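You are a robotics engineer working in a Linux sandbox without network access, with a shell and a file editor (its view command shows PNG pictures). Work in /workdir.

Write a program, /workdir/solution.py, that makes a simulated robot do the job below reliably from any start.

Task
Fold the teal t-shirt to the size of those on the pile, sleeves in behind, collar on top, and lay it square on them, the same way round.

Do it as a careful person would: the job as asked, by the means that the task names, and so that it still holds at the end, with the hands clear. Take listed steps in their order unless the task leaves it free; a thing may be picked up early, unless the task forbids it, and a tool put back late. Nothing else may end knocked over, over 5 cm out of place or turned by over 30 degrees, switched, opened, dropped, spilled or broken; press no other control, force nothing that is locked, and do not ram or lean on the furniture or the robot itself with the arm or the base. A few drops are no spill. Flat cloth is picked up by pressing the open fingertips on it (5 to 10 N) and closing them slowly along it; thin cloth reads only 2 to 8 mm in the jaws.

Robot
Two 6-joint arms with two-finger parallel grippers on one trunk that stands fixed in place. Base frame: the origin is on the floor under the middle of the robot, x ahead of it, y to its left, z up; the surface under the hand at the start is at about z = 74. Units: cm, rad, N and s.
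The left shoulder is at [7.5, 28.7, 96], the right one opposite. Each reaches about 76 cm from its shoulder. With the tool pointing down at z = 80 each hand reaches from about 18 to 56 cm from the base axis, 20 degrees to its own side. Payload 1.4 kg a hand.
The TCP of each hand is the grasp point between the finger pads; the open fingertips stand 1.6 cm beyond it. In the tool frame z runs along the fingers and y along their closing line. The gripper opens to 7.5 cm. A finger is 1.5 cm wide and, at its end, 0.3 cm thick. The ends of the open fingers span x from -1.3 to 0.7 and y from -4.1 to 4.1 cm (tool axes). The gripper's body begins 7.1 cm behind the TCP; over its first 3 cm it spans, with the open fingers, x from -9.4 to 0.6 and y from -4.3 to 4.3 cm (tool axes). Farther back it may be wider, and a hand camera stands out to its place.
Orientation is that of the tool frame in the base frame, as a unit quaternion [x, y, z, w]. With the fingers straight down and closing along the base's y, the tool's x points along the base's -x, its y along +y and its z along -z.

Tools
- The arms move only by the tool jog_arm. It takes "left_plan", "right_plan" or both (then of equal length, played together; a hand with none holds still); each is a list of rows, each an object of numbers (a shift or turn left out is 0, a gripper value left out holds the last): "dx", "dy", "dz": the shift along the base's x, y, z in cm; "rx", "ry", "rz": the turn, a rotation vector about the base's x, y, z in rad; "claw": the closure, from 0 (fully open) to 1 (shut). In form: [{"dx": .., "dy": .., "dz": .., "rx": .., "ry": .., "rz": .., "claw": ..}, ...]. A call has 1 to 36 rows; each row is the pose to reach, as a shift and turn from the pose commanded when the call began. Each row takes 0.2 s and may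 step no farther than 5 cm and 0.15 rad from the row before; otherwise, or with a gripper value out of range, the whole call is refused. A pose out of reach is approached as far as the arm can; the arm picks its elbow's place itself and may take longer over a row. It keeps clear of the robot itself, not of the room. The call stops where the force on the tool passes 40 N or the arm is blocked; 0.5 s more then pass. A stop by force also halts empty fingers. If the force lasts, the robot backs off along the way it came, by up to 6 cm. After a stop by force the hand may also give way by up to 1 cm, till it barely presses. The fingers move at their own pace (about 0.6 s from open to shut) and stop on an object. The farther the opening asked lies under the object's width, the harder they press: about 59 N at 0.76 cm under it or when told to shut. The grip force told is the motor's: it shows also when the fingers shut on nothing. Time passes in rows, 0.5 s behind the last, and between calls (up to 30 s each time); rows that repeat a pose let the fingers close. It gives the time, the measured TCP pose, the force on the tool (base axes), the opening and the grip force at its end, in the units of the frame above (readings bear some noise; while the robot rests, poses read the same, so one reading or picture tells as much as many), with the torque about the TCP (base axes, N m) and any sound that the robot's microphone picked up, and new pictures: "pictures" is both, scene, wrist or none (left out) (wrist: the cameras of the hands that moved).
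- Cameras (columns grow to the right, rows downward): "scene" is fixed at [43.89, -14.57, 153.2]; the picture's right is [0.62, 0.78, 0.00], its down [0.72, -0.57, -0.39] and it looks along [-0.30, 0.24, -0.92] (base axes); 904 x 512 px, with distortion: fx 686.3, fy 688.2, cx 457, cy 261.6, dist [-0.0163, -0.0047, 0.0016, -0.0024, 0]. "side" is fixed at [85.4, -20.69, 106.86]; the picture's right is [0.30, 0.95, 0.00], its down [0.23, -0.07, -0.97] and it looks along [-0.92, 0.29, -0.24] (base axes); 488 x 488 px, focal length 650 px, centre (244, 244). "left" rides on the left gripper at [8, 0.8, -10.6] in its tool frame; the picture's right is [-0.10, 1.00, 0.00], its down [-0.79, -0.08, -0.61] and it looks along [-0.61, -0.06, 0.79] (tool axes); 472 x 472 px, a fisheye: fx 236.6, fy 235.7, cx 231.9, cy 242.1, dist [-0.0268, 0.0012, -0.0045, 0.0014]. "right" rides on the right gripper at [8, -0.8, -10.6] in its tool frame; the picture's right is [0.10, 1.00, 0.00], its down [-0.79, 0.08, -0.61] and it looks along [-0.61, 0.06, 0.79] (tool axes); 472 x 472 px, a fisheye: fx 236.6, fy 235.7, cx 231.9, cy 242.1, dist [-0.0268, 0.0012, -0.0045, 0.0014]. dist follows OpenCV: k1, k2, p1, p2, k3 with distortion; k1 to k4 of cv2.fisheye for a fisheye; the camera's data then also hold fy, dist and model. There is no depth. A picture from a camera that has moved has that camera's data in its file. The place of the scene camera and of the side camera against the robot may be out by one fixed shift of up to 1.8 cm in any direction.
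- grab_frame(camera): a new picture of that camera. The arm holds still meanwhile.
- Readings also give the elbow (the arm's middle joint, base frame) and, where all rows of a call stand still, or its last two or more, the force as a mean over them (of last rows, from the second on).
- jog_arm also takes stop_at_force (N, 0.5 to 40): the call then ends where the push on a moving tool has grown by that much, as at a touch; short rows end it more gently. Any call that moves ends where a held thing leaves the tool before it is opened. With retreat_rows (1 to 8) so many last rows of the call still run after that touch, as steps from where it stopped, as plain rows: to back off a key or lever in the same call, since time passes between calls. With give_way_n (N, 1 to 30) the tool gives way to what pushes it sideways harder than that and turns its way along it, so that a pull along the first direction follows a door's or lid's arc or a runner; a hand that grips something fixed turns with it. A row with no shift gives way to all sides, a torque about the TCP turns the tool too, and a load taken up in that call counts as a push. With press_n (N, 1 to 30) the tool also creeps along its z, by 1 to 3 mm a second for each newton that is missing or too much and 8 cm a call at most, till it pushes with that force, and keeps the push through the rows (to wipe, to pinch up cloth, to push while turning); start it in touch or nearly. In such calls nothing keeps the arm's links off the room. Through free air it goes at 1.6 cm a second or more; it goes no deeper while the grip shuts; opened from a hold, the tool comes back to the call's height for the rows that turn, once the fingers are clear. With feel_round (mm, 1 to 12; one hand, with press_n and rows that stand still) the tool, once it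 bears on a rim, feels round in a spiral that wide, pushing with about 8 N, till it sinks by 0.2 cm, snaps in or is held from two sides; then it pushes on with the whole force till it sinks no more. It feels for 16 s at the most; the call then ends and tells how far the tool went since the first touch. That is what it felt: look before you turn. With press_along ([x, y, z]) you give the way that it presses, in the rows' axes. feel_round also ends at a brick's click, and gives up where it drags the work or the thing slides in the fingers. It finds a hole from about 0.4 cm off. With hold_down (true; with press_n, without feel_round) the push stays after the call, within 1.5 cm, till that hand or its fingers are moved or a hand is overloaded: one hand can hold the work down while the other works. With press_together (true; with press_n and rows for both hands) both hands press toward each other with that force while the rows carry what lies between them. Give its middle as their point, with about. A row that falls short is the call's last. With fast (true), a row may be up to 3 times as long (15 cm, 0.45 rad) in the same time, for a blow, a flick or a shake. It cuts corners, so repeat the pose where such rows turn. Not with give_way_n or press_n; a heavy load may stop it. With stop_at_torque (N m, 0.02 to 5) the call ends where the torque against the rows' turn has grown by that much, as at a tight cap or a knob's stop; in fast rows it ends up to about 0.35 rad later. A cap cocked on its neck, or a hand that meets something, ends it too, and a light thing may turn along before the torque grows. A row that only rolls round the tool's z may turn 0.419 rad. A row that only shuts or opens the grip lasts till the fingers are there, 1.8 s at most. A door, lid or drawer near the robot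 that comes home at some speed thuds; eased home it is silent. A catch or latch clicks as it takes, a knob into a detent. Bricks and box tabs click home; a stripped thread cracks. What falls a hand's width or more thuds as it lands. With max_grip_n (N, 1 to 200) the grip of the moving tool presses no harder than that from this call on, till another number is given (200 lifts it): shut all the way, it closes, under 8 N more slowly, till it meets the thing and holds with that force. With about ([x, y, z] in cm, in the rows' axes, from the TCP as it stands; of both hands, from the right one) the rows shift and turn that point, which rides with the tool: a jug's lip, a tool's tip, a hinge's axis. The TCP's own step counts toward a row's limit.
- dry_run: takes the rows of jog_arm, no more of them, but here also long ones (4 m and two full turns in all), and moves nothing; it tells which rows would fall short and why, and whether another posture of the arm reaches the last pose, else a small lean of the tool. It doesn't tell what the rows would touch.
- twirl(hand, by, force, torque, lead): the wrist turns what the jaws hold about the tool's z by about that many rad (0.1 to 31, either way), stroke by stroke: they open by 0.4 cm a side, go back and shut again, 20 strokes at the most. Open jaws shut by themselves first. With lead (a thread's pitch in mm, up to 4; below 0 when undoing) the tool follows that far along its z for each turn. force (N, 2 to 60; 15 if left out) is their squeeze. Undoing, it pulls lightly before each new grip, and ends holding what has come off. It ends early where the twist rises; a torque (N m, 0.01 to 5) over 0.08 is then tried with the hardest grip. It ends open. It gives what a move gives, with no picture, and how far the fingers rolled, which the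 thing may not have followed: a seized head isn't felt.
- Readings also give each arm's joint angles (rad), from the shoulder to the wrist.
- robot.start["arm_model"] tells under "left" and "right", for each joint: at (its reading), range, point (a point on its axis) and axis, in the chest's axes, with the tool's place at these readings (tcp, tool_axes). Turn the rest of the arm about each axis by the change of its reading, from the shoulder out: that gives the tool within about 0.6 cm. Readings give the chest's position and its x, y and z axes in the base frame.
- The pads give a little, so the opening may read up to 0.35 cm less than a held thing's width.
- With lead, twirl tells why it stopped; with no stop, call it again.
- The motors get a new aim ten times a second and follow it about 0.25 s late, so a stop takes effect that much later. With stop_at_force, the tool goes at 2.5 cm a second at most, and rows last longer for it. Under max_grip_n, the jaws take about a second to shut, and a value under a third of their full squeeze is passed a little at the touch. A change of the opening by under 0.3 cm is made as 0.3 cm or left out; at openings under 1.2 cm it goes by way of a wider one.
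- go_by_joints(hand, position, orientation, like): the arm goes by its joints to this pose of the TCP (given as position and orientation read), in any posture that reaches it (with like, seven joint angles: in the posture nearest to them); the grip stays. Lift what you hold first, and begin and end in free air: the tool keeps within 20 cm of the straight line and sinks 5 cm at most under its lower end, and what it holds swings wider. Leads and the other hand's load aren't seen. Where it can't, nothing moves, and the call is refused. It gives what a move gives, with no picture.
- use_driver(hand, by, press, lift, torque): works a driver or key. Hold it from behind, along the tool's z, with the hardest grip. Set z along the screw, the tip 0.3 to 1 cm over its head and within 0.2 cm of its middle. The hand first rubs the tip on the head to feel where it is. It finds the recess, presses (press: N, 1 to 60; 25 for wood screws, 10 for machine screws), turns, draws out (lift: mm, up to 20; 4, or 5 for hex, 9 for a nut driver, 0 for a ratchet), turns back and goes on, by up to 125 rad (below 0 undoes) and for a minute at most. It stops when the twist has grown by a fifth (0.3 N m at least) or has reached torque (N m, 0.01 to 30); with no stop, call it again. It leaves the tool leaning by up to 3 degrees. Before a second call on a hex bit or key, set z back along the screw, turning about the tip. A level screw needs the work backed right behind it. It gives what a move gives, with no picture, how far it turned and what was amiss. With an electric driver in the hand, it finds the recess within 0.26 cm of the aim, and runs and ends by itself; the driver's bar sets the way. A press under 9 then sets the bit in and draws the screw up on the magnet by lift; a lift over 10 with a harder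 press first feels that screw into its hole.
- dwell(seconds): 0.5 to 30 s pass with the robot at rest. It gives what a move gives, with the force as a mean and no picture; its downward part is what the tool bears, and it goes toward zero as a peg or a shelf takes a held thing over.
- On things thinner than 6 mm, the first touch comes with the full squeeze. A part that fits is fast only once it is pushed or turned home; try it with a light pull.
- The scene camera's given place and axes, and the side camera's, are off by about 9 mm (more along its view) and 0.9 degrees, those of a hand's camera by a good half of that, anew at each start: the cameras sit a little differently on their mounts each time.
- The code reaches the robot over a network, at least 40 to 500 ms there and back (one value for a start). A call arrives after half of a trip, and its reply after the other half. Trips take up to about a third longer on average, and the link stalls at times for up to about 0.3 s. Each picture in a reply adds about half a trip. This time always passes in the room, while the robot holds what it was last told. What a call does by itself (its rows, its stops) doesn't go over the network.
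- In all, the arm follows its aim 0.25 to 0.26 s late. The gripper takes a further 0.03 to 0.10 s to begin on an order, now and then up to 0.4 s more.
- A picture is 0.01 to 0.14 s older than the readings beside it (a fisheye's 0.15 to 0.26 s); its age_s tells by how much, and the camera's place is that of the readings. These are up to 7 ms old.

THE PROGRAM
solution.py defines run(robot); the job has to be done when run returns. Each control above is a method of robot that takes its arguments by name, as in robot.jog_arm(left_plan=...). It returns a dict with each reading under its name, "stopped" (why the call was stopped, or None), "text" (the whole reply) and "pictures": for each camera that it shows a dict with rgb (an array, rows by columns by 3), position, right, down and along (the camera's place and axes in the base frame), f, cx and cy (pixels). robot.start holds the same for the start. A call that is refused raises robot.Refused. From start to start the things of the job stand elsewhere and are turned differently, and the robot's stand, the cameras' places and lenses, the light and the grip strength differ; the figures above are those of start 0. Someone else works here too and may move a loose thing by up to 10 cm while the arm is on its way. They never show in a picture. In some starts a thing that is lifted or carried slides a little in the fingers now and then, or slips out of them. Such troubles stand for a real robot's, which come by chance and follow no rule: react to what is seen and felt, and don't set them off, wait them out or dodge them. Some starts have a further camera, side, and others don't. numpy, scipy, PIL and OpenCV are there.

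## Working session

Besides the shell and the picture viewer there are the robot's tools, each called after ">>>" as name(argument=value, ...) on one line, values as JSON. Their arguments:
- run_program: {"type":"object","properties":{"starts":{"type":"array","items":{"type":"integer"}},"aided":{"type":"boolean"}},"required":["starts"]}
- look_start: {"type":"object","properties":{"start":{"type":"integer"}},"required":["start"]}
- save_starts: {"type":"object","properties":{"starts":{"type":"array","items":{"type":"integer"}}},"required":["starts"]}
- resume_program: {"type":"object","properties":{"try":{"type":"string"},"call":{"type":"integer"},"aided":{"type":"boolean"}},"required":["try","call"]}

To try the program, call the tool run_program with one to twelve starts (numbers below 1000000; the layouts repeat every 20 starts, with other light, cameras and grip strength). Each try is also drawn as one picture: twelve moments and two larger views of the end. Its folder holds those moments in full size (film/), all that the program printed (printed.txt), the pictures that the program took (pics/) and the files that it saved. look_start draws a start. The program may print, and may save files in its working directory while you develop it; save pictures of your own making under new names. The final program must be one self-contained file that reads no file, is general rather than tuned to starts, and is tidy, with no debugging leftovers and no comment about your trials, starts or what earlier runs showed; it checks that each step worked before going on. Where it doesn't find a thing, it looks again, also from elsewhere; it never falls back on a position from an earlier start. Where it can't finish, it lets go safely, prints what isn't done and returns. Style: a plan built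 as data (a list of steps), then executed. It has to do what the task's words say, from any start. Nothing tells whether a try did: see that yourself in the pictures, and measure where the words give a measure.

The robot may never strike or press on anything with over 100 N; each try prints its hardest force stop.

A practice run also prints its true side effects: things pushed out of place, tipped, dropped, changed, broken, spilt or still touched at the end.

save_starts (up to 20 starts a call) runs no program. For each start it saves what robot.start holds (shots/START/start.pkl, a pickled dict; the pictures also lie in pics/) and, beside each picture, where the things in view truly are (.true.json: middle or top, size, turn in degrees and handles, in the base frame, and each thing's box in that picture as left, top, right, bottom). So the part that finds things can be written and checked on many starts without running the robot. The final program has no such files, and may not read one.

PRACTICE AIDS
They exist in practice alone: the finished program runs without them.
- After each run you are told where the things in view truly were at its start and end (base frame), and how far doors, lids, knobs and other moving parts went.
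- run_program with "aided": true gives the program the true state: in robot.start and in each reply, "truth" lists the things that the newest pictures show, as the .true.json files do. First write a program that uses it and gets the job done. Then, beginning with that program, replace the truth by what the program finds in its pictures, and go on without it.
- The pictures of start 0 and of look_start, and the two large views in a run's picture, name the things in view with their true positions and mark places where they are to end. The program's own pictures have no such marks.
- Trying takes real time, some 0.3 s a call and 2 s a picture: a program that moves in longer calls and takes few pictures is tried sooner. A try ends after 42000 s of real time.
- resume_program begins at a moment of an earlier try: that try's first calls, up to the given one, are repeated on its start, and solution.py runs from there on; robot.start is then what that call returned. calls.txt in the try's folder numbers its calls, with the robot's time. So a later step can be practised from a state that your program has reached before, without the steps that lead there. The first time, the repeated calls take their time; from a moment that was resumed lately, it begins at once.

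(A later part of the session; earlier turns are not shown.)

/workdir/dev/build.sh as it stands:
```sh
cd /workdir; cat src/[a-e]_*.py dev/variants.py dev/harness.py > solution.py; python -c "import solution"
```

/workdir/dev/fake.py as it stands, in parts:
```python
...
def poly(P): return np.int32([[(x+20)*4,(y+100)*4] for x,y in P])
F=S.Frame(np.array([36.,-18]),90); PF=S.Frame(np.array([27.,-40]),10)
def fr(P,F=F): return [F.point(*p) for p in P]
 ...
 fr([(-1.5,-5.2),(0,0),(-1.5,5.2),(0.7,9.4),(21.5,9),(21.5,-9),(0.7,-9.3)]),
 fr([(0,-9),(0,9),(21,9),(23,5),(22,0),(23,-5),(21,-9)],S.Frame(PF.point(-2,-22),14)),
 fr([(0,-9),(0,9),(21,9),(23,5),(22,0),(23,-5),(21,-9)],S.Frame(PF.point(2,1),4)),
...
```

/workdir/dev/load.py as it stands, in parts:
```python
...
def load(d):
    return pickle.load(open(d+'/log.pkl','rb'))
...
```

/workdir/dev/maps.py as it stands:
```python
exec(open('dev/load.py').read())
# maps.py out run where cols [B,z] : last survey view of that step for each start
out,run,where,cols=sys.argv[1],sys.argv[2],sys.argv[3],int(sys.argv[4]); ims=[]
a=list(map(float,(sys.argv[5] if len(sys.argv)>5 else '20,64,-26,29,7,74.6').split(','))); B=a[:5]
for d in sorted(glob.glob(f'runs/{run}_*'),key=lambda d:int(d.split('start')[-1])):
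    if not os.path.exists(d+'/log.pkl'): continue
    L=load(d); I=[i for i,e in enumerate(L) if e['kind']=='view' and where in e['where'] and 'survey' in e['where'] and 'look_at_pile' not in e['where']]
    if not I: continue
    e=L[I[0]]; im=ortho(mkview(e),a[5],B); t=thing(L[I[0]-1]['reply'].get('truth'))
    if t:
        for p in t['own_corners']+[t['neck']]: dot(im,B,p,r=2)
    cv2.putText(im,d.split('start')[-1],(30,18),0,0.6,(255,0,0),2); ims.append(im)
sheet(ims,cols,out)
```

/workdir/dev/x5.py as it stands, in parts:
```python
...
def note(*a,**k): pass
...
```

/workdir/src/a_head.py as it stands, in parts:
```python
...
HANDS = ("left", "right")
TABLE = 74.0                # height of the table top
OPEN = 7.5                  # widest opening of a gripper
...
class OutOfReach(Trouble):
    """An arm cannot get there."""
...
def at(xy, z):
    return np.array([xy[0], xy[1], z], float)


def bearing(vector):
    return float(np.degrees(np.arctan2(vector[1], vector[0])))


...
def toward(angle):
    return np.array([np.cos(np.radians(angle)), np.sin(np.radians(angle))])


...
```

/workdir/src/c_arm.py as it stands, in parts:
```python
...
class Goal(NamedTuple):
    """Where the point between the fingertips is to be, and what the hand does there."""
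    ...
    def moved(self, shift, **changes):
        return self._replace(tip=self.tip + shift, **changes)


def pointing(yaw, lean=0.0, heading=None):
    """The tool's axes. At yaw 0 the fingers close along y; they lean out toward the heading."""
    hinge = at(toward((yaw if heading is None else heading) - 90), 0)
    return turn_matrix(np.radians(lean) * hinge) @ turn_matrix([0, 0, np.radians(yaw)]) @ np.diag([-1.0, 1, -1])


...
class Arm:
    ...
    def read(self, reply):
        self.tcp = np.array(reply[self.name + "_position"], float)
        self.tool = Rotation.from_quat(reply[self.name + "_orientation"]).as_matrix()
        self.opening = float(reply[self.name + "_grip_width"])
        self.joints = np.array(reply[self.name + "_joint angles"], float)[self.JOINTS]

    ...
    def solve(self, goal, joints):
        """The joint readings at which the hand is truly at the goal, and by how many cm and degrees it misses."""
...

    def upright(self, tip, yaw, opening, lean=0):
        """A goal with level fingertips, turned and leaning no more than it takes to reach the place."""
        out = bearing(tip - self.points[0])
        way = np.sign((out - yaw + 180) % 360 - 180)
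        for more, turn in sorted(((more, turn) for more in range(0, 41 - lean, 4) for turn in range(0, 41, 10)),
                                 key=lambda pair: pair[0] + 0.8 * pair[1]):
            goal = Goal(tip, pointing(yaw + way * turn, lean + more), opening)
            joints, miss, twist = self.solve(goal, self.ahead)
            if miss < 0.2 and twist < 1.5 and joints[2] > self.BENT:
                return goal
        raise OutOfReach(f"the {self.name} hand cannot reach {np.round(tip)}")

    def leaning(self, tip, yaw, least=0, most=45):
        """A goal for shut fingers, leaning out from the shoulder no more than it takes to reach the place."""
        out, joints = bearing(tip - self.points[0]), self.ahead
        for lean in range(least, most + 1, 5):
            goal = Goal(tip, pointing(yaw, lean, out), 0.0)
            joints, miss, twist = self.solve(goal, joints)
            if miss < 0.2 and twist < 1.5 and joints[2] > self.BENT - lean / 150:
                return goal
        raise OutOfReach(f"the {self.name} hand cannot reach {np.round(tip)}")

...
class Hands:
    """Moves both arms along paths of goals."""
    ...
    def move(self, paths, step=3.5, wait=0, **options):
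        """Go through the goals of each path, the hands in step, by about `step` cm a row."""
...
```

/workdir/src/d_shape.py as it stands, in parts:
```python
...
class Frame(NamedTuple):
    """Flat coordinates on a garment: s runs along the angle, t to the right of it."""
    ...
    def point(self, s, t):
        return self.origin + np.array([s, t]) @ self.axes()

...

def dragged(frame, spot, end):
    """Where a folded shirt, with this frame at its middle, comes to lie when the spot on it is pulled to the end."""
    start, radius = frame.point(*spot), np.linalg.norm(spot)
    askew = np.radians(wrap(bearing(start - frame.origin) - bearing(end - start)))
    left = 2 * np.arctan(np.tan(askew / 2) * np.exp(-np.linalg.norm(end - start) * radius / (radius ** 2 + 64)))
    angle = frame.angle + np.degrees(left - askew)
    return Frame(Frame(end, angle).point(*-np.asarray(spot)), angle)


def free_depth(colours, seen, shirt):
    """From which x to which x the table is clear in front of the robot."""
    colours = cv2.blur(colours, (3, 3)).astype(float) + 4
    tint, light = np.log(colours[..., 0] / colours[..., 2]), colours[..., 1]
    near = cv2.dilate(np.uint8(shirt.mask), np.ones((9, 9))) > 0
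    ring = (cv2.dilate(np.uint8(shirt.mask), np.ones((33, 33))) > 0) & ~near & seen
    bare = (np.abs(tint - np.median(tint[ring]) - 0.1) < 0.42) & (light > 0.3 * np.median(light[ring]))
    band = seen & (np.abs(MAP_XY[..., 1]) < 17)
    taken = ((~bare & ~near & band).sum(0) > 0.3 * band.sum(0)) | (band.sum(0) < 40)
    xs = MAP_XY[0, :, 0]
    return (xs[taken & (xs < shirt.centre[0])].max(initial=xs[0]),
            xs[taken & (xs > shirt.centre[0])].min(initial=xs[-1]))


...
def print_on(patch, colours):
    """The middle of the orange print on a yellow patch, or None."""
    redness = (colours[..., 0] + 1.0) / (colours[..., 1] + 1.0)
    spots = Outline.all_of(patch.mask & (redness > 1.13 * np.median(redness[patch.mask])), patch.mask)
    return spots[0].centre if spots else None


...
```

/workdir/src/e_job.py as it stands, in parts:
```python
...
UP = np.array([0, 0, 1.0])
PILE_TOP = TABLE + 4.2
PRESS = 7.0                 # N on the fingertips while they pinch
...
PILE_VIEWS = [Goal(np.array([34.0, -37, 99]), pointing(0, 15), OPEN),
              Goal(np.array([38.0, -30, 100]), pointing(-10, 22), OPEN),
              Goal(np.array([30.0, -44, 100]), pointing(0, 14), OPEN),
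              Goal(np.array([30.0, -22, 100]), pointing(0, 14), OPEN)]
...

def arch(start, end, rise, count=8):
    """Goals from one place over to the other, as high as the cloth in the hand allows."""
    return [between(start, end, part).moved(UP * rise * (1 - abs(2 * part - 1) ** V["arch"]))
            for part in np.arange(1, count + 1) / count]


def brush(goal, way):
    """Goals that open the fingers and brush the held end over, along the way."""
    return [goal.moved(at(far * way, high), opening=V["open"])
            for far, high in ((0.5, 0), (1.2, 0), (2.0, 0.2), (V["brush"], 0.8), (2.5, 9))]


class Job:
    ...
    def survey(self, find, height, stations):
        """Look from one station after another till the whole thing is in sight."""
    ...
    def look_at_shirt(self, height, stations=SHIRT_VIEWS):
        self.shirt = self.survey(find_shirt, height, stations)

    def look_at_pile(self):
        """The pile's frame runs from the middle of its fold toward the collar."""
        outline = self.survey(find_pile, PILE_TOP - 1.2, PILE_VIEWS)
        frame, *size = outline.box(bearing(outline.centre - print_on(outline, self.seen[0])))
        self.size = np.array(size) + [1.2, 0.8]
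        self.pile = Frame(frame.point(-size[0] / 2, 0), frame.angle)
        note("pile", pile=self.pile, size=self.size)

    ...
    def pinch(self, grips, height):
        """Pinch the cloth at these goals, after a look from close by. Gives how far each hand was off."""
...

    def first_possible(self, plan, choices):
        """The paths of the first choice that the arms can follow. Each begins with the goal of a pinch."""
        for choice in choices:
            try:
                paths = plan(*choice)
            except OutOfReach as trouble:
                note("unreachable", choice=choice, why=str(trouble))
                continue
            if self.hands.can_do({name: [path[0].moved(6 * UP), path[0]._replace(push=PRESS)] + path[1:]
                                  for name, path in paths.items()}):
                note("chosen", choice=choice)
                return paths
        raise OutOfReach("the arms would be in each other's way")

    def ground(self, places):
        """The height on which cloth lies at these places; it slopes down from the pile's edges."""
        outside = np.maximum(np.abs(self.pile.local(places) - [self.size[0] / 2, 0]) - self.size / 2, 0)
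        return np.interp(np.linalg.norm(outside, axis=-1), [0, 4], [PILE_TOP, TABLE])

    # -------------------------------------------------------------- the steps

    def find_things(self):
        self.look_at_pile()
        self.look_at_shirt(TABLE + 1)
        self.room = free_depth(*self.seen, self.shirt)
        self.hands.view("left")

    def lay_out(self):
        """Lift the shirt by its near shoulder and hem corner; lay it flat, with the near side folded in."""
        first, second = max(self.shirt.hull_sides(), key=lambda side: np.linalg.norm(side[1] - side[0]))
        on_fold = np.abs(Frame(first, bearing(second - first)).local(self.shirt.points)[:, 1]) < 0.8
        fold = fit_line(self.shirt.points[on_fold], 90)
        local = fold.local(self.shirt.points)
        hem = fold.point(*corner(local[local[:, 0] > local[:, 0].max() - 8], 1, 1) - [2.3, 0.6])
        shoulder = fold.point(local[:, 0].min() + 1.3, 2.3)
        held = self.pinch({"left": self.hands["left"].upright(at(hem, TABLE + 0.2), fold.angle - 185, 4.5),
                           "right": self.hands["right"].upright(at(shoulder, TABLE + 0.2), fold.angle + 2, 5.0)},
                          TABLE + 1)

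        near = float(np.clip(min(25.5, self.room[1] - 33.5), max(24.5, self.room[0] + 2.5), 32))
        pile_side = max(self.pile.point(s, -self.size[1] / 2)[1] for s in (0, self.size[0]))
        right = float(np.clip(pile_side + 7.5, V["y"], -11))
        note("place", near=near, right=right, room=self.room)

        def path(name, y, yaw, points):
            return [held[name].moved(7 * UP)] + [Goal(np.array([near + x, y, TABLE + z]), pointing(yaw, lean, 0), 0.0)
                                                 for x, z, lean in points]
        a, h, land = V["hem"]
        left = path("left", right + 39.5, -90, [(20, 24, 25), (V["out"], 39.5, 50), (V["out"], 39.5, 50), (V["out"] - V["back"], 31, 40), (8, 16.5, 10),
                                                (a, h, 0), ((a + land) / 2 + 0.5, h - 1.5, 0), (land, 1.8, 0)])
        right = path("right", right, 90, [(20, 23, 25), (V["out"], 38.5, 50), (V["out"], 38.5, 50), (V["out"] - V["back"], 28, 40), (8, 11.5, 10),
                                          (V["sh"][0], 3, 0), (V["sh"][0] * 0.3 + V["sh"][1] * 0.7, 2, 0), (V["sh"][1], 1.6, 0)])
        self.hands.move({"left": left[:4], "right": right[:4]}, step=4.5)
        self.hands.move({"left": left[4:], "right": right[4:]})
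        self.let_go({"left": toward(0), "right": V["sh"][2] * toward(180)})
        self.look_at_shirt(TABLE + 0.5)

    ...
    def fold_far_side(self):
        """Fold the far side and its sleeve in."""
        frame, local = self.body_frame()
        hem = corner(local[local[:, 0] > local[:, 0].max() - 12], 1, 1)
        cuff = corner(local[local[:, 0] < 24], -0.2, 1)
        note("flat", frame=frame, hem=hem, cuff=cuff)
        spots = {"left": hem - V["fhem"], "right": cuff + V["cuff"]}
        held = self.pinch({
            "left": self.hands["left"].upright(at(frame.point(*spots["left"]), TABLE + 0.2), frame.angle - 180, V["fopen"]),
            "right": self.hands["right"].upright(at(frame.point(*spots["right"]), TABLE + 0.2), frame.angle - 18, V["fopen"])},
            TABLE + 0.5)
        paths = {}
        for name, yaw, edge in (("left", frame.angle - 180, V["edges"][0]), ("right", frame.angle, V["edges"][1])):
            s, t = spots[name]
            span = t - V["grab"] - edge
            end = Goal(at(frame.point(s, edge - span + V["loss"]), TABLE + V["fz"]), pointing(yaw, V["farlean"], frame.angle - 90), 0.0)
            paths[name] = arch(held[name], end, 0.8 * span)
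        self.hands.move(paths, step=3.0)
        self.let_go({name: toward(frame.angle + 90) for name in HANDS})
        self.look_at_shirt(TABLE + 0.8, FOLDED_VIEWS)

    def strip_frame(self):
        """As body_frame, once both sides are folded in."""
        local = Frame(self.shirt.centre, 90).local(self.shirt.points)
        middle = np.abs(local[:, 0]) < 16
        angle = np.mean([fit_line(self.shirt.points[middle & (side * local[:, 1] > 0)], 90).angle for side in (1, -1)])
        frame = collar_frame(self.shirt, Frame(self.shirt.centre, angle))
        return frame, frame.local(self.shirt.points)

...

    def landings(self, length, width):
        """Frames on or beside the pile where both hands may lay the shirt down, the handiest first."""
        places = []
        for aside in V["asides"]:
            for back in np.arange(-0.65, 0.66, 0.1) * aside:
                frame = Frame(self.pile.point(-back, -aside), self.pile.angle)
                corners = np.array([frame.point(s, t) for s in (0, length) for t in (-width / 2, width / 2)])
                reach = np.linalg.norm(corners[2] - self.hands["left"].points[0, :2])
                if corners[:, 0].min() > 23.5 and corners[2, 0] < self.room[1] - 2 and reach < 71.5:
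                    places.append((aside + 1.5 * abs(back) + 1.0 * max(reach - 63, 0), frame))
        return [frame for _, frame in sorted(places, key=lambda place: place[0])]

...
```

```bash
cd /workdir && python - <<'E'
import re
s=open('src/e_job.py').read()
a=s.index('    def landings(self'); 
new='''    def unhandiness(self, middle):
        """By how many cm a pile with this middle lies too far, too near or too close to the shirt to lay it there."""
        length, width = self.size
        corners = np.array([middle.point(s * length / 2, t * width / 2) for s in (-1, 1) for t in (-1, 1)])
        base = self.hands["left"].points[0, :2]
        hang, land = middle.point(length / 2 + V["beyond"], 2 - width / 2), middle.point(-length / 2, 2 - width / 2)
        gap = (np.abs(middle.local(self.shirt.points[::4])) - self.size / 2).max(1).min()
        return (max(np.linalg.norm(hang - base) - V["reach"], 0) + 0.5 * max(np.linalg.norm(land - base) - 59, 0)
                + 0.7 * max(max(26, self.room[0] + 1) - corners[:, 0].min(), 0) + 2 * max(2 - gap, 0))

    def bring_pile_near(self):
        """The left hand cannot reach across to most places of the pile: slide the pile toward it."""
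        self.look_at_pile()
        self.home = self.pile
        for _ in range(3):
            ends = [(far + 0.2 * abs(turn) + 0.1 * abs(drift),
                     Frame(self.pile.origin + far * toward(self.pile.angle + turn / 2 + 90 + drift), self.pile.angle + turn))
                    for far in range(2, 30) for drift in range(-20, 21, 5) for turn in range(-40, 41, 4) if abs(turn) <= 2.6 * far]
            end = min(ends, key=lambda end: end[0] + 8 * self.unhandiness(end[1]))[1]
            note("handy", now=self.pile, bad=self.unhandiness(self.pile), end=end, then=self.unhandiness(end))
            if self.unhandiness(self.pile) < self.unhandiness(end) + 1.2:
                break
            self.slide_pile(end)
            self.look_at_pile(end)

    def slide_pile(self, end):
        """Push the pile by the lowest shirt's side, with both fingers of the right hand, till its middle is there."""
        arm, start, turn = self.hands["right"], self.pile, end.angle - self.pile.angle
        along, across = Frame(start.origin, start.angle + turn / 2).local(end.origin)
        side, half = -np.sign(across), self.size[1] / 2
        s = np.clip(side * (half * along / across + 100 * np.radians(turn) / abs(across)), -6.2, 6.2)

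        def plan(flip, lean):
            def goal(part, gap, z):
                frame = glide(start, end, part)
                tip, out = at(frame.point(s, side * (half + 0.6 + gap)), TABLE + z), frame.angle - 90 * side
                return arm.reachable(Goal(tip, pointing(out + flip, lean, out + 180), OPEN)) if lean else \\
                    arm.leaning(tip, out)._replace(opening=OPEN)
            return {"right": [goal(0, 3, 10), goal(0, 3, 1)] + [goal(part, 0, 1) for part in np.linspace(0, 1, 5)]
                    + [goal(1, 2.5, 1.2), goal(1, 3, 11)]}
        path = self.first_possible(plan, [(0, 25), (0, 15), (180, 35), (0, 6), (0, 0)], False)["right"]
        self.hands.move({"right": path[:2]}, step=4)
        self.hands.move({"right": path[2:]}, step=V["pstep"])

    def put_pile_back(self):
        for _ in range(2):
            start = self.pile
            note("back", now=start, home=self.home)
            if abs(start.local(self.home.origin)[1]) < 2:
                break
            before = self.shirt.box(start.angle)[0]
            self.slide_pile(self.home)
            self.pile = self.home
            self.look_at_packet()
            after = self.shirt.box(self.home.angle)[0]
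            self.pile = Frame(after.point(*before.local(start.origin)), start.angle + after.angle - before.angle)

    def turn_over(self):
        """Lift the folded shirt by both ends of its fold, and lay it face up on the pile."""
        box, length, width = self.shirt.box(-90)
        note("packet", box=box, length=length, width=width)
        half, hang = width / 2 - V["inward"], length + 0.5 - V["deep"]
        start = Frame(box.point(V["deep"] - length / 2, 0), box.angle + 180)
        place = Frame(self.pile.point(-self.size[0] / 2, 0), self.pile.angle)
        top, out = PILE_TOP + hang, self.size[0] + V["beyond"]
        lifted, hung = start.point(-0.8 * hang, 0), place.point(out, 0)
        stages = [(start.point(-0.08 * hang, 0), TABLE + 7, 0), (start.point(-0.4 * hang, 0), TABLE + 0.78 * hang, 0),
                  (lifted, TABLE + hang + 2, 0)]
        stages += [(lifted + part * (hung - lifted), top + 2.5, part) for part in (0.15, 0.45, 0.75, 1)]
        stages += [(place.point(s, 0), z, 1) for s, z in (
            (out, top - 1.5), (out - 8, top - 6.5), (0.4 * hang, PILE_TOP + 0.38 * hang),
            (V["stop"] + 3, PILE_TOP + V["tz"] + 1.5), (V["stop"], PILE_TOP + V["tz"]))]

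        def plan(*hands):
            paths = {}
            for name, t, (grip, last, leans) in zip(HANDS, (-half, half), hands):
                arm, tip, turn = self.hands[name], at(start.point(0, t), TABLE + 0.5), start.angle - 90
                path = [arm.upright(tip, grip[0] + turn, V["wide"]) if len(grip) == 1 else
                        arm.reachable(Goal(tip, pointing(grip[0] + turn, grip[1], grip[2] + turn), V["wide"]))]
                for (middle, z, part), lean in zip(stages, np.interp(range(12), [2, 6, 8, 11], leans)):
                    angle = start.angle + part * (place.angle - start.angle)
                    yaw = (1 - part) * (grip[0] + turn) + part * (last + place.angle)
                    path.append(arm.leaning(at(Frame(middle, angle).point(0, t), z), yaw, int(lean), 85))
                paths[name] = path + brush(path[-1], V["tbrush"] * toward(place.angle + 180))
            return paths
        paths = self.first_possible(plan, [(left, right) for left in V["lefts"] for right in V["rights"]])
        self.pinch({name: path[0] for name, path in paths.items()}, TABLE + 1.5)
        for first, last in ((1, 8), (8, 11), (11, 13), (13, 99)):
            self.hands.move({name: path[first:last] for name, path in paths.items()}, step=V["tstep"] if first < 11 else 3)
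        self.look_at_packet()

    def z_fold(self):
        frame, local = self.strip_frame()
        band = local[np.abs(local[:, 0] - 6) < 2.5, 1]
        sides = np.median(band[band < 0]) + V["inward"], np.median(band[band > 0]) - V["inward"]
        half, hang = (sides[1] - sides[0]) / 2, local[:, 0].max() - 4.5
        start = Frame(frame.point(1.3 + V["deep"], np.mean(sides)), frame.angle)
        place = Frame(self.pile.point(-self.size[0] / 2, 0), self.pile.angle)
        top = PILE_TOP + hang
        lifted, hung = start.point(0.3 * hang, 0), place.point(24, 0)
        stages = [(start.point(1, 0), TABLE + 8, 0), (start.point(0.2 * hang, 0), TABLE + 0.6 * hang, 0), (lifted, TABLE + hang + 2, 0)]
        stages += [(lifted + part * (hung - lifted), top + 2.5, part) for part in (0.15, 0.45, 0.75, 1)]
        stages += [(place.point(s, 0), PILE_TOP + z, 1) for s, z in (
            (24, hang), (14, hang - 6), (-1.5, 20), (6, 18), (14, 12), (18.5, 5), (20.5, 3))]

        def plan(*hands):
            paths = {}
            for name, t, (grip, last, leans) in zip(HANDS, (-half, half), hands):
                arm, tip, turn = self.hands[name], at(start.point(0, t), TABLE + 0.3), start.angle - 90
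                path = [arm.upright(tip, grip[0] + turn, V["wide"]) if len(grip) == 1 else
                        arm.reachable(Goal(tip, pointing(grip[0] + turn, grip[1], grip[2] + turn), V["wide"]))]
                for (middle, z, part), lean in zip(stages, np.interp(range(14), [2, 6, 8, 11], leans)):
                    angle = start.angle + part * (place.angle - start.angle)
                    yaw = (1 - part) * (grip[0] + turn) + part * (last + place.angle)
                    path.append(arm.leaning(at(Frame(middle, angle).point(0, t), z), yaw, int(lean), 85))
                paths[name] = path + brush(path[-1], toward(place.angle))
            return paths
        paths = self.first_possible(plan, [(left, right) for left in V["lefts"] for right in V["rights"]])
        self.pinch({name: path[0] for name, path in paths.items()}, TABLE + 0.8)
        for first, last in ((1, 4), (4, 8), (8, 11), (11, 15), (15, 99)):
            self.hands.move({name: path[first:last] for name, path in paths.items()}, step=V["tstep"] if first < 11 else 3)
        self.look_at_packet()

    def look_at_packet(self):
        self.look_at_shirt(PILE_TOP + 0.8, [above(self.pile)] + PILE_VIEWS)


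def run(robot):
    job = Job(robot)
    for step in ["find_things", "lay_out", "fold_far_side"] + V["steps"] + ["put_pile_back"]:
        getattr(job, step)()
'''
s=s[:a]+new
s=s.replace('''    def look_at_pile(self):
        """The pile's frame runs from the middle of its fold toward the collar."""
        outline = self.survey(find_pile, PILE_TOP - 1.2, PILE_VIEWS)
        frame, *size = outline.box(bearing(outline.centre - print_on(outline, self.seen[0])))
        self.size = np.array(size) + [1.2, 0.8]
        self.pile = Frame(frame.point(-size[0] / 2, 0), frame.angle)
''','''    def look_at_pile(self, guess=None):
        """The pile's frame runs from its middle toward the collar."""
        guess = guess or self.pile
        outline = self.survey(find_pile, PILE_TOP - 1.2, [above(guess)] * bool(guess) + PILE_VIEWS if guess else PILE_VIEWS)
        self.pile, *size = outline.box(bearing(outline.centre - print_on(outline, self.seen[0])))
        self.size = np.array(size) + [1.2, 0.8]
''')
s=s.replace('''def arch(start''','''def above(frame):
    """A station from which to look down on a folded shirt."""
    return Goal(at(np.clip(frame.origin - [5, 0], [28, -46], [40, -10]), 100), pointing(0, 14), OPEN)


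def glide(start, end, part):
    """A frame on the arc from one frame to the other."""
    turn, chord = end.angle - start.angle, end.origin - start.origin
    way = np.linalg.norm(chord) * toward(bearing(chord) + (part - 1) * turn / 2)
    return Frame(start.origin + part * way, start.angle + part * turn)


def arch(start''')
s=s.replace('def first_possible(self, plan, choices):','def first_possible(self, plan, choices, pinching=True):')
s=s.replace('''[path[0].moved(6 * UP), path[0]._replace(push=PRESS)] + path[1:]
''','''[path[0].moved(6 * UP), path[0]._replace(push=PRESS)] + path[1:] if pinching else path
''')
a=s.index('    def ground(self'); b=s.index('    # -------------------------------------------------------------- the steps')
s=s[:a]+s[b:]
s=s.replace("max(self.pile.point(s, -self.size[1] / 2)[1] for s in (0, self.size[0]))","max(self.pile.point(s * self.size[0] / 2, -self.size[1] / 2)[1] for s in (-1, 1))")
s=s.replace('''"right": cuff + V["cuff"]}
''','''"right": cuff + V["cuff"]}
        spots["right"][1] -= np.clip(frame.point(*spots["right"])[0] + 3.5 - self.room[1], 0, 6)
''')
open('src/e_job.py','w').write(s)
c=open('src/c_arm.py').read()
c=c.replace('''    def upright(self''','''    def reachable(self, goal):
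        joints, miss, twist = self.solve(goal, self.ahead)
        if miss > 0.2 or twist > 1.5 or joints[2] < 0.7 * self.BENT:
            raise OutOfReach(f"the {self.name} hand cannot reach {np.round(goal.tip)}")
        return goal

    def upright(self''')
c=c.replace("joints[2] > self.BENT - lean / 150","joints[2] > self.BENT - lean / 130")
open('src/c_arm.py','w').write(c)
d=open('src/d_shape.py').read()
a=d.index('def dragged'); b=d.index('def free_depth')
open('src/d_shape.py','w').write(d[:a]+d[b:])
E
cat > dev/variants.py <<'E'
L1 = ((-25, 0, -25), (0, 32, -80), 1.0, 2.0)
L3 = ((-90, 30, -109), (-90, 36, -105), 0.8, 1.0)
L4 = ((-45, 12, -45), (-15, 32, -80), 1.5, 1.8)
R1 = ((58, 28, 55), (0, 30, 95), 1.3, 1.0)
R5 = ((70, 30, 62), (0, 30, 95), 1.3, 1.0)
R6 = ((80, 33, 68), (-15, 30, 95), 1.3, 1.0)
R3 = ((82, 33, 68), (82, 38, 70), 0.8, 1.0)
LA = ((45, 10, -45), -50, (20, 40, 40, 20))
LA2 = ((55, 14, -45), -50, (25, 40, 40, 0))
LB = ((-50, 22, -50), -95, (25, 40, 40, 30))
LB2 = ((-60, 24, -60), -85, (25, 40, 40, 0))
LC = ((80, -15, 80), -35, (25, 40, 40, 0))
LD = ((-135, 0, 0), -120, (25, 40, 40, 30))
LE = ((-90, 20, -90), -110, (25, 40, 40, 30))
RA = ((45,), -50, (0, 40, 30, 10))
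RA0 = ((45,), -65, (0, 30, 20, 0))
RB = ((15,), -75, (0, 40, 30, 15))
RC = ((-10,), -90, (0, 40, 30, 15))
RD = ((80,), -30, (0, 40, 30, 0))
ZL = ((-55, 18, -55), -75, (25, 40, 30, 0))
ZL2 = ((-75, 22, -75), -85, (25, 40, 30, 0))
ZR = ((35,), -50, (0, 30, 0, 0))
ZR2 = ((60,), -40, (0, 30, 0, 0))
T = ["fold_in_half", "bring_pile_near", "turn_over"]
Z = ["bring_pile_near", "z_fold"]
V = dict(arch=1.5, open=3.5, brush=3.5, y=-16.5, hem=(-2.2, 5.8, 3.7), sh=(2, 1, 0.7), out=28, back=2,
         cuff=(1.0, -1.0), grab=1.5, loss=1.3, farlean=25, edges=(9.8, 9.6), fopen=4.5, fhem=(2.0, 0.6), fz=2.2,
         hopen=4.5, lands=8, hz=3.5, hshift=-0.5, rise=0.7, steps=T, reach=68.5, pstep=2.0,
         lefts=(LA, LA2, LB, LE), rights=(RA, RA0, RD), deep=1.5, inward=1.8, wide=4.5, beyond=4.5, stop=1.0, tz=3.0, tbrush=1, tstep=4.0,
         film=('turn_over', 'z_fold'))
ZV = dict(steps=Z, lefts=(ZL, ZL2), rights=(ZR, ZR2), reach=66, beyond=1, deep=1.5, inward=1.8)
VARIANTS = [dict(),
            dict(lefts=(LB, LB2, LA, LE)),
            dict(lefts=(LD, LB, LA, LE), rights=(RB, RA, RA0, RD), deep=1.0, inward=1.2),
            dict(lefts=(LC, LA2, LB, LE), rights=(RD, RA, RA0), deep=1.2, inward=2.0),
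            dict(lefts=(LE, LB, LA2), rights=(RD, RA, RA0), deep=1.0, inward=2.5),
            dict(rights=(RC, RB, RA, RA0), deep=0.8, inward=1.5, wide=4.0),
            dict(rights=(RB, RA, RA0), deep=0.8, inward=2.5, stop=0),
            dict(deep=2.2, inward=2.2, wide=5.5, stop=0, tz=4),
            dict(stop=0, tz=2.0, beyond=3),
            dict(lefts=(LB, LB2, LA, LE), rights=(RB, RA, RA0), stop=0.5, tz=5, tbrush=0.5),
            ZV, dict(ZV, inward=3.5, deep=2)]
E
sh dev/build.sh; cat > dev/hp.py <<'E'
# handy pose for each layout with a nominal packet
import sys,pickle; sys.path.insert(0,'/workdir'); import numpy as np, solution as S
start=pickle.load(open('shots/4/start.pkl','rb'))
P={0:(45.3,-38.8,-12),1:(37.7,-45.8,11),2:(42.2,-40.6,6),3:(48,-37.9,-32),4:(38.6,-40.8,12),5:(36,-27.8,-2),6:(44.9,-46.7,-5),7:(32.5,-40.8,19),8:(38.4,-49.8,-15),9:(47.8,-35.4,13),10:(45.3,-40.6,16),11:(50.4,-49.9,3),12:(38.1,-39.6,-14),13:(45.6,-40.3,-1),14:(42.6,-34.1,22),15:(40.2,-36.1,-1),16:(38.2,-41.2,14),17:(40.4,-47.6,16),18:(41.9,-34.5,6),19:(40.2,-39.7,-22)}
class R:
    start=start
    def dry_run(s,**k): return dict(text='')
S.note=lambda *a,**k:None
job=S.Job.__new__(S.Job); job.hands=S.Hands(R()); job.size=np.array([22.9,18.9]); job.hands.move=lambda *a,**k:None
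class O: pass
import time
for k,(x,y,a) in P.items():
    job.pile=S.Frame(np.array([x,y]),a); job.room=(25 if k in(2,11,13) else 15,62); job.shirt=O(); y0=-11 if k==5 else -16.5
    job.shirt.points=np.array([(u,y0) for u in np.arange(25,45,.25)]+[(45,v) for v in np.arange(y0,5,.25)])
    def look(g=None):
        if g: job.pile=g
    job.look_at_pile=look; ch=[]
    fp=S.Job.first_possible
    def f(plan,choices,p=True):
        def pl(*c): r=plan(*c); ch.append(c); return r
        return fp(job,pl,choices,p)
    job.first_possible=f; t=time.time()
    try:
        job.bring_pile_near(); e=job.pile
        if ch: job.slide_pile(job.home)
        print(k,(x,y,a),'->',e.origin.round(1),e.angle,'bad',round(job.unhandiness(e),1),ch,round(time.time()-t,1))
    except S.Trouble as ex: print(k,ex,ch)
E
python dev/hp.py
```

```text
0 (45.3, -38.8, -12) -> [ 41.9 -29.4] 12 bad 1.4 [(0, 0), (0, 25)] 0.7
1 (37.7, -45.8, 11) -> [ 38.8 -29.8] 11 bad 0.2 [(0, 6), (0, 25)] 0.7
2 (42.2, -40.6, 6) -> [ 40.3 -29.8] 14 bad 0.1 [(0, 6), (0, 25)] 0.7
3 the arms would be in each other's way [(0, 0), (0, 0)]
4 (38.6, -40.8, 12) -> [ 39.2 -29.8] 12 bad 0.0 [(0, 15), (0, 25)] 0.7
5 (36, -27.8, -2) -> [ 37.9 -23.2] -2 bad 0.0 [(0, 25), (0, 25)] 0.7
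6 (44.9, -46.7, -5) -> [ 39.3 -29.6] 11 bad 0.0 [(0, 0), (0, 25)] 0.7
7 (32.5, -40.8, 19) -> [ 34.8 -29. ] -1 bad 2.0 [(0, 15), (0, 25)] 0.7
8 (38.4, -49.8, -15) -> [ 38.7 -29.8] 13 bad 0.4 [(0, 6), (0, 25)] 0.7
9 (47.8, -35.4, 13) -> [ 43.2 -28.8] 17 bad 1.2 [(0, 0), (0, 25)] 0.7
10 (45.3, -40.6, 16) -> [ 39.5 -30.1] 12 bad 0.1 [(0, 0), (0, 25)] 0.7
11 (50.4, -49.9, 3) -> [ 40.  -29.4] 11 bad 0.3 [(0, 0), (0, 25)] 0.7
12 (38.1, -39.6, -14) -> [ 38.4 -29.6] 10 bad 0.3 [(0, 25), (0, 25)] 0.7
13 (45.6, -40.3, -1) -> [ 40.2 -29.6] 15 bad 0.2 [(0, 0), (0, 25)] 0.7
14 (42.6, -34.1, 22) -> [ 40.6 -29.5] 14 bad 0.1 [(0, 6), (0, 25)] 0.7
15 (40.2, -36.1, -1) -> [ 39.6 -29.1] 11 bad 0.2 [(0, 25), (0, 25)] 0.7
16 (38.2, -41.2, 14) -> [ 38.8 -29.2] 10 bad 0.1 [(0, 15), (0, 25)] 0.7
17 (40.4, -47.6, 16) -> [ 39.1 -29.6] 12 bad 0.0 [(0, 0), (0, 25)] 0.7
18 (41.9, -34.5, 6) -> [ 40.6 -29.7] 14 bad 0.2 [(0, 15), (0, 25)] 0.7
19 (40.2, -39.7, -22) -> [ 37.9 -28.9] 6 bad 0.3 [(0, 25), (0, 25)] 0.7
```

```bash
cd /workdir && python - <<'E'
s=open('src/e_job.py').read()
s=s.replace('''                return arm.reachable(Goal(tip, pointing(out + flip, lean, out + 180), OPEN)) if lean else \\
                    arm.leaning(tip, out)._replace(opening=OPEN)
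''','''                if lean:
                    return arm.reachable(Goal(tip, pointing(out + flip, lean, out + 180), OPEN))
                tool = arm.leaning(tip, out + flip).tool
                opening = 2 / max(abs(tool[2, 1]), 2 / OPEN)
                return Goal(tip + UP * abs(tool[2, 1]) * opening / 2, tool, opening)
''')
s=s.replace("[(0, 25), (0, 15), (180, 35), (0, 6), (0, 0)]","[(0, 25), (0, 15), (180, 35), (0, 6), (0, 0), (180, 0)]")
open('src/e_job.py','w').write(s)
E
sh dev/build.sh; sed -e 's/^S.note=.*/S.note=lambda *a,**k:print(a,S._short(k))/' -e 's/^for k,(x,y,a) in P.items():/for k,(x,y,a) in [(3,P[3]),(11,P[11])]:/' dev/hp.py > /tmp/hp2.py; python /tmp/hp2.py
```

```text
('handy',) {'now': [[48.0, -37.9], -32], 'bad': 27.02, 'end': [[58.39, -10.83], 0], 'then': 7.66}
('unreachable',) {'choice': [0, 25], 'why': 'the right hand cannot reach [ 59. -21.  75.]'}
('unreachable',) {'choice': [0, 15], 'why': 'the right hand cannot reach [ 59. -21.  75.]'}
('unreachable',) {'choice': [180, 35], 'why': 'the right hand cannot reach [ 59. -21.  75.]'}
('unreachable',) {'choice': [0, 6], 'why': 'the right hand cannot reach [ 59. -21.  75.]'}
('dry',) {'text': ''}
('chosen',) {'choice': [0, 0]}
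('handy',) {'now': [[58.39, -10.83], 0], 'bad': 7.66, 'end': [[58.95, 5.16], 16], 'then': 0.0}
('unreachable',) {'choice': [0, 25], 'why': 'the right hand cannot reach [ 58. -24.  84.]'}
('unreachable',) {'choice': [0, 15], 'why': 'the right hand cannot reach [ 58. -24.  84.]'}
('unreachable',) {'choice': [180, 35], 'why': 'the right hand cannot reach [ 58. -24.  84.]'}
('unreachable',) {'choice': [0, 6], 'why': 'the right hand cannot reach [ 58. -24.  84.]'}
('dry',) {'text': ''}
('chosen',) {'choice': [0, 0]}
('handy',) {'now': [[58.95, 5.16], 16], 'bad': 0.0, 'end': [[58.4, 7.09], 16], 'then': 0.0}
('unreachable',) {'choice': [0, 25], 'why': 'the right hand cannot reach [58. 19. 84.]'}
('unreachable',) {'choice': [0, 15], 'why': 'the right hand cannot reach [58. 19. 84.]'}
('unreachable',) {'choice': [180, 35], 'why': 'the right hand cannot reach [58. 19. 84.]'}
('unreachable',) {'choice': [0, 6], 'why': 'the right hand cannot reach [58. 19. 84.]'}
('unreachable',) {'choice': [0, 0], 'why': 'the right hand cannot reach [58. 19. 84.]'}
('unreachable',) {'choice': [180, 0], 'why': 'the right hand cannot reach [ 57. -29.  75.]'}
3 the arms would be in each other's way [(0, 0), (0, 0)]
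('handy',) {'now': [[50.4, -49.9], 3], 'bad': 35.38, 'end': [[39.96, -29.41], 11], 'then': 0.25}
('unreachable',) {'choice': [0, 25], 'why': 'the right hand cannot reach [ 55. -63.  84.]'}
('unreachable',) {'choice': [0, 15], 'why': 'the right hand cannot reach [ 55. -63.  84.]'}
('unreachable',) {'choice': [180, 35], 'why': 'the right hand cannot reach [ 55. -63.  84.]'}
('unreachable',) {'choice': [0, 6], 'why': 'the right hand cannot reach [ 55. -63.  84.]'}
('dry',) {'text': ''}
('chosen',) {'choice': [0, 0]}
('handy',) {'now': [[39.96, -29.41], 11], 'bad': 0.25, 'end': [[38.99, -27.66], 7], 'then': 2.22}
('dry',) {'text': ''}
('chosen',) {'choice': [0, 25]}
11 (50.4, -49.9, 3) -> [ 40.  -29.4] 11 bad 0.3 [(0, 0), (0, 25)] 0.7
```

```bash
cd /workdir && for s in 964 1003 1114 1029; do echo == $s; grep -E "# place" runs/012_start$s/log.txt; grep -A14 -m1 "fold_in_half/pinch/move" runs/012_start$s/log.txt | grep -E "#" | cut -c1-170; done; python dev/maps.py view/a.jpg 012 fold_in_half 6 20,52,-24,14,8,75.5
```

```text
== 964
  # place {'near': 25.5, 'right': -17.5, 'room': [19.5, 66.5]}
  # miss {'left': [0.22, 0.05, -0.02], 'right': [-0.17, 0.51, 0.37]}
  # slip {'name': 'left', 'slip': [-0.3, 0.35, 0.73], 'doubt': 0.01, 'goal': [42.03, 21.67, 74.3]}
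  # slip {'name': 'right', 'slip': [0.26, -1.0, -0.02], 'doubt': 0.0, 'goal': [28.27, 22.73, 74.3]}
  # miss {'left': [0.13, -0.02, 0.15], 'right': [0.23, 0.32, 0.86]}
  # sunk {'sunk': {'left': -0.15, 'right': -0.86}}
  # miss {'left': [-0.41, -0.39, 0.12], 'right': [1.38, 0.23, 0.92]}
  # held {'widths': {'left': 0.32, 'right': 0.36}}
  # miss {'left': [0.54, -0.16, 0.48], 'right': [0.92, 0.37, 0.43]}
== 1003
  # place {'near': 25.5, 'right': -16.48, 'room': [19.25, 66.75]}
  # miss {'left': [0.19, -0.22, 0.02], 'right': [-0.51, 0.13, 0.39]}
  # slip {'name': 'left', 'slip': [0.0, 2.07, 0.11], 'doubt': 0.02, 'goal': [41.22, 25.5, 74.3]}
  # slip {'name': 'right', 'slip': [1.12, -0.85, -1.34], 'doubt': 0.0, 'goal': [26.05, 24.1, 74.3]}
  # miss {'left': [-0.05, -0.07, 0.07], 'right': [-0.23, 0.3, 1.87]}
  # sunk {'sunk': {'left': -0.07, 'right': -1.87}}
  # miss {'left': [-0.47, -0.39, 0.08], 'right': [1.28, 0.42, 1.91]}
  # held {'widths': {'left': 0.28, 'right': 0.32}}
  # miss {'left': [0.28, -0.63, 0.35], 'right': [0.02, -0.07, 0.26]}
== 1114
  # place {'near': 25.5, 'right': -13.71, 'room': [18.0, 62.0]}
  # miss {'left': [0.41, -0.19, -0.03], 'right': [-0.15, 0.11, 0.59]}
  # slip {'name': 'left', 'slip': [0.51, -0.43, 0.13], 'doubt': 0.0, 'goal': [42.42, 24.39, 74.3]}
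  # slip {'name': 'right', 'slip': [0.49, -0.21, -0.8], 'doubt': 0.0, 'goal': [27.94, 25.61, 74.3]}
  # miss {'left': [0.18, -0.02, 0.09], 'right': [0.24, 0.3, 0.84]}
  # sunk {'sunk': {'left': -0.09, 'right': -0.84}}
  # miss {'left': [-0.24, -0.34, 0.02], 'right': [1.21, -0.11, 0.87]}
  # held {'widths': {'left': 0.34, 'right': 0.31}}
  # miss {'left': [0.13, -0.38, 0.58], 'right': [0.72, 0.28, 0.47]}
== 1029
  # place {'near': 25.5, 'right': -16.37, 'room': [19.75, 66.75]}
  # miss {'left': [0.34, -0.14, 0.07], 'right': [-0.18, 0.06, 0.33]}
  # slip {'name': 'left', 'slip': [-0.82, -0.0, 1.65], 'doubt': 0.19, 'goal': [40.62, 23.22, 74.3]}
  # slip {'name': 'right', 'slip': [0.94, -0.61, -0.81], 'doubt': 0.0, 'goal': [27.06, 23.75, 74.3]}
  # short {'text': ["right hand out of reach, approached as far as the arm can: row 7 (row 7: the arm would meet the robot's body; short by 1.5 cm and 0.035 rad)"]}
  # miss {'left': [0.3, -0.01, 0.41], 'right': [0.38, 0.53, 1.38]}
  # sunk {'sunk': {'left': -0.41, 'right': -1.38}}
  # miss {'left': [0.26, 0.06, 0.35], 'right': [0.66, 0.5, 1.46]}
  # held {'widths': {'left': 0.31, 'right': 0.34}}
  # miss {'left': [0.5, -0.43, 1.39], 'right': [2.2, 3.34, 4.1]}
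```

View /workdir/view/a.jpg

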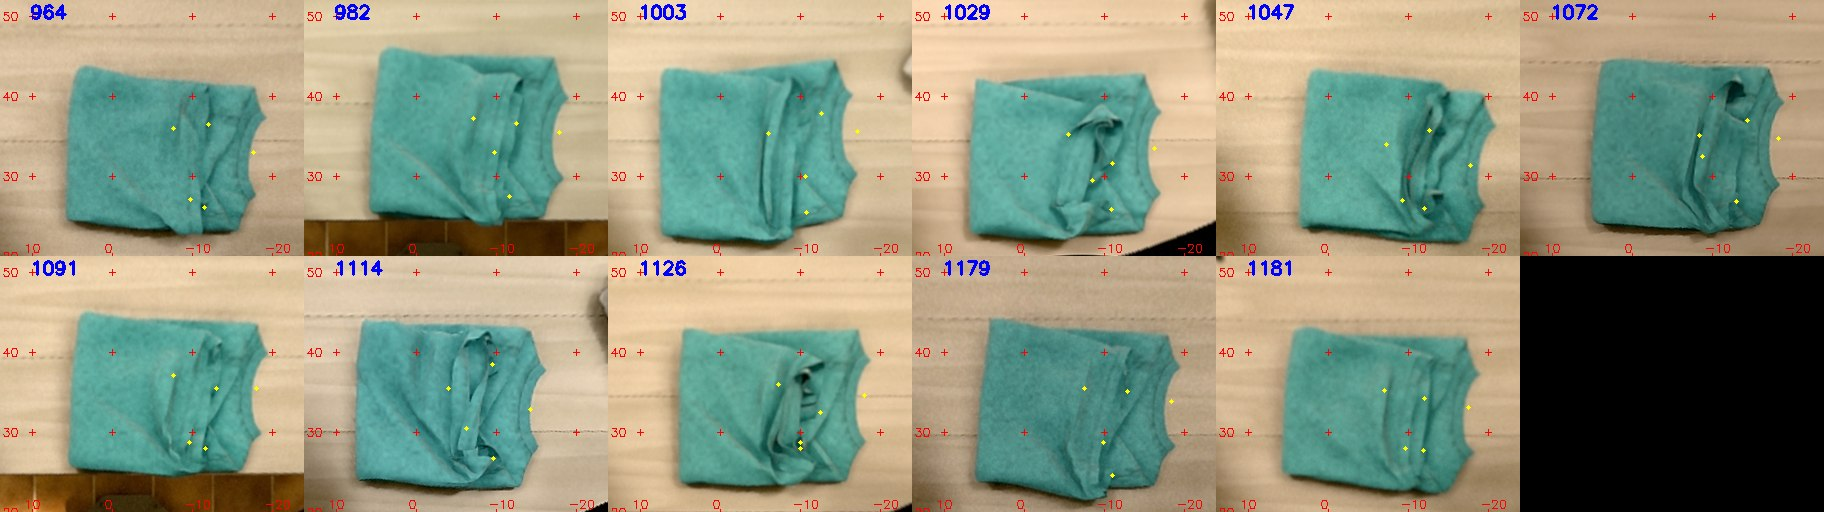

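```bash
cd /workdir && python - <<'E'
s=open('src/e_job.py').read()
s=s.replace("for far in range(2, 30) for drift in range(-20, 21, 5) for turn in range(-40, 41, 4) if abs(turn) <= 2.6 * far]",
"for far in range(2, 28) for drift in range(-20, 21, 5) for turn in range(-40, 61, 4)\n                    if abs(9.5 * np.tan(np.radians(drift)) + 90 * np.radians(turn) / far) < 9]")
s=s.replace("100 * np.radians(turn) / abs(across))","90 * np.radians(turn) / abs(across))")
s=s.replace("gap = (np.abs(middle.local(self.shirt.points[::4])) - self.size / 2).max(1).min()","gap = self.shirt.points[:, 1].min() + 1 - min(corners[2, 1], middle.point(-length / 2, -width / 2)[1] + 99)")
s=s.replace("gap = self.shirt.points[:, 1].min() + 1 - min(corners[2, 1], middle.point(-length / 2, -width / 2)[1] + 99)",
"gap = (-middle.local(self.shirt.points[::4])[:, 1]).min() - width / 2")
s=s.replace("pile_side + 7.5","pile_side + 5")
open('src/e_job.py','w').write(s)
E
sed -i 's/y=-16.5, hem/y=-14.5, hem/' dev/variants.py; sh dev/build.sh; sed -i 's/y0=-11 if k==5 else -16.5/y0=-13 if k==5 else -15/' dev/hp.py; python dev/hp.py
python - <<'E'
s=open('/workdir/dev/fake.py').read()
s=s.replace("PF=S.Frame(np.array([27.,-40]),10)","PF=S.Frame(np.array([28.,-32]),10)").replace("F=S.Frame(np.array([36.,-18]),90)","F=S.Frame(np.array([35.,-14]),90)")
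s=s.replace("S.Frame(PF.point(-2,-22),14)","PF")
open('/workdir/dev/fake.py','w').write(s)
E
python dev/fake.py 1680 1500; python dev/fake.py 1880 500
```

```text
0 (45.3, -38.8, -12) -> [ 43. -28.] 16 bad 0.1 [(0, 0), (0, 25)] 0.9
1 (37.7, -45.8, 11) -> [ 38.8 -29.8] 11 bad 0.2 [(0, 6), (0, 25)] 0.9
2 (42.2, -40.6, 6) -> [ 39.5 -28.9] 10 bad 0.0 [(0, 6), (0, 25)] 0.9
3 (48, -37.9, -32) -> [ 47.8 -25.9] 24 bad 1.6 [(0, 0), (0, 0)] 1.0
4 (38.6, -40.8, 12) -> [ 39.2 -29.8] 12 bad 0.0 [(0, 15), (0, 25)] 0.9
5 (36, -27.8, -2) -> [ 36.  -27.8] -2 bad 1.5 [] 0.4
6 (44.9, -46.7, -5) -> [ 39.3 -29.6] 11 bad 0.0 [(0, 0), (0, 25)] 0.9
7 (32.5, -40.8, 19) -> [ 35.2 -27.1] -1 bad 1.7 [(0, 15), (0, 25)] 0.9
8 (38.4, -49.8, -15) -> [ 38.4 -27.8] 5 bad 0.0 [(0, 6), (0, 25)] 0.9
9 (47.8, -35.4, 13) -> [ 43.3 -27.6] 17 bad 0.0 [(0, 0), (0, 25)] 0.9
10 (45.3, -40.6, 16) -> [ 41.7 -28.1] 16 bad 0.0 [(0, 0), (0, 25)] 0.9
11 (50.4, -49.9, 3) -> [ 41.  -28.9] 15 bad 0.0 [(0, 0), (0, 25)] 0.9
12 (38.1, -39.6, -14) -> [ 38.9 -27.6] 6 bad 0.0 [(0, 25), (0, 25)] 0.9
13 (45.6, -40.3, -1) -> [ 42.9 -27.6] 15 bad 0.0 [(0, 0), (0, 25)] 0.9
14 (42.6, -34.1, 22) -> [ 40.5 -28.5] 18 bad 0.0 [(0, 6), (0, 25)] 0.9
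15 (40.2, -36.1, -1) -> [ 39.6 -29.1] 11 bad 0.0 [(0, 25), (0, 25)] 0.9
16 (38.2, -41.2, 14) -> [ 39.5 -29.3] 14 bad 0.0 [(0, 15), (0, 25)] 0.9
17 (40.4, -47.6, 16) -> [ 39.1 -29.6] 12 bad 0.0 [(0, 0), (0, 25)] 0.9
18 (41.9, -34.5, 6) -> [ 40.9 -28.6] 14 bad 0.0 [(0, 15), (0, 25)] 0.9
19 (40.2, -39.7, -22) -> [ 41.  -28.7] 14 bad 0.0 [(0, 15), (0, 15)] 0.9
, 75.76] F=[0, 0, 0] w=0.3 g=0
  # miss {'left': [-0.72, 1.38, -0.1], 'right': [-0.9, -0.89, -0.1]}
  # held {'widths': {'left': 0.3, 'right': 0.3}}
42 jog_arm turn_over/move/jog t=81.5 real=3 stop=None | l n=28 p=[50.17, -19.31, 103.0] F=[0, 0, 0] w=0.3 g=0 | r n=28 p=[52.66, -34.92, 103.43] F=[0, 0, 0] w=0.3 g=0
  # miss {'left': [0.02, 0.02, -0.0], 'right': [0.0, -0.0, 0.0]}
43 jog_arm turn_over/move/jog t=84.1 real=3 stop=None | l n=9 p=[33.46, -22.64, 87.71] F=[0, 0, 0] w=0.3 g=0 | r n=9 p=[35.87, -37.93, 87.84] F=[0, 0, 0] w=0.3 g=0
  # miss {'left': [-0.0, 0.0, -0.0], 'right': [0.0, 0.0, -0.0]}
44 jog_arm turn_over/move/jog t=85.7 real=3 stop=None | l n=4 p=[26.1, -24.0, 82.62] F=[0, 0, 0] w=0.3 g=0 | r n=4 p=[28.73, -39.31, 82.78] F=[0, 0, 0] w=0.3 g=0
  # miss {'left': [0.0, -0.01, 0.03], 'right': [-0.0, 0.0, -0.0]}
45 jog_arm turn_over/move/jog t=87.9 real=3 stop=None | l n=7 p=[23.64, -24.43, 91.59] F=[0, 0, 0] w=3.5 g=0 | r n=7 p=[26.27, -39.75, 91.78] F=[0, 0, 0] w=3.5 g=0
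  # miss {'left': [-0.0, 0.0, -0.0], 'right': [-0.0, 0.0, -0.0]}
46 jog_arm turn_over/look_at_packet/look_at_shirt/survey/move/jog t=91.9 real=3 stop=None | l n=16 p=[32.88, 36.07, 94.59] F=[0, 0, 0] w=7.5 g=0 | r n=16 p=[31.94, -30.37, 101.55] F=[0, 0, 0] w=7.5 g=0
  # miss {'left': [-0.0, 0.0, -0.0], 'right': [-0.0, -0.0, -0.0]}
47 grab_frame turn_over/look_at_packet/look_at_shirt/survey/view t=92.2 real=3 stop=None
  # back {'now': [[37.33, -30.37], 10.08], 'home': [[37.33, -30.37], 10.08]}

3.5 g=0
  # miss {'left': [-0.0, 0.0, -0.0], 'right': [-0.03, -0.01, -0.01]}
38 jog_arm z_fold/look_at_packet/look_at_shirt/survey/move/jog t=77.6 real=3 stop=None | l n=16 p=[32.88, 36.07, 94.59] F=[0, 0, 0] w=7.5 g=0 | r n=16 p=[31.92, -30.39, 101.55] F=[0, 0, 0] w=7.5 g=0
  # miss {'left': [-0.0, 0.0, -0.0], 'right': [-0.0, 0.0, -0.0]}
39 grab_frame z_fold/look_at_packet/look_at_shirt/survey/view t=77.9 real=3 stop=None
  # back {'now': [[37.3, -30.39], 9.62], 'home': [[37.3, -30.39], 9.62]}
```

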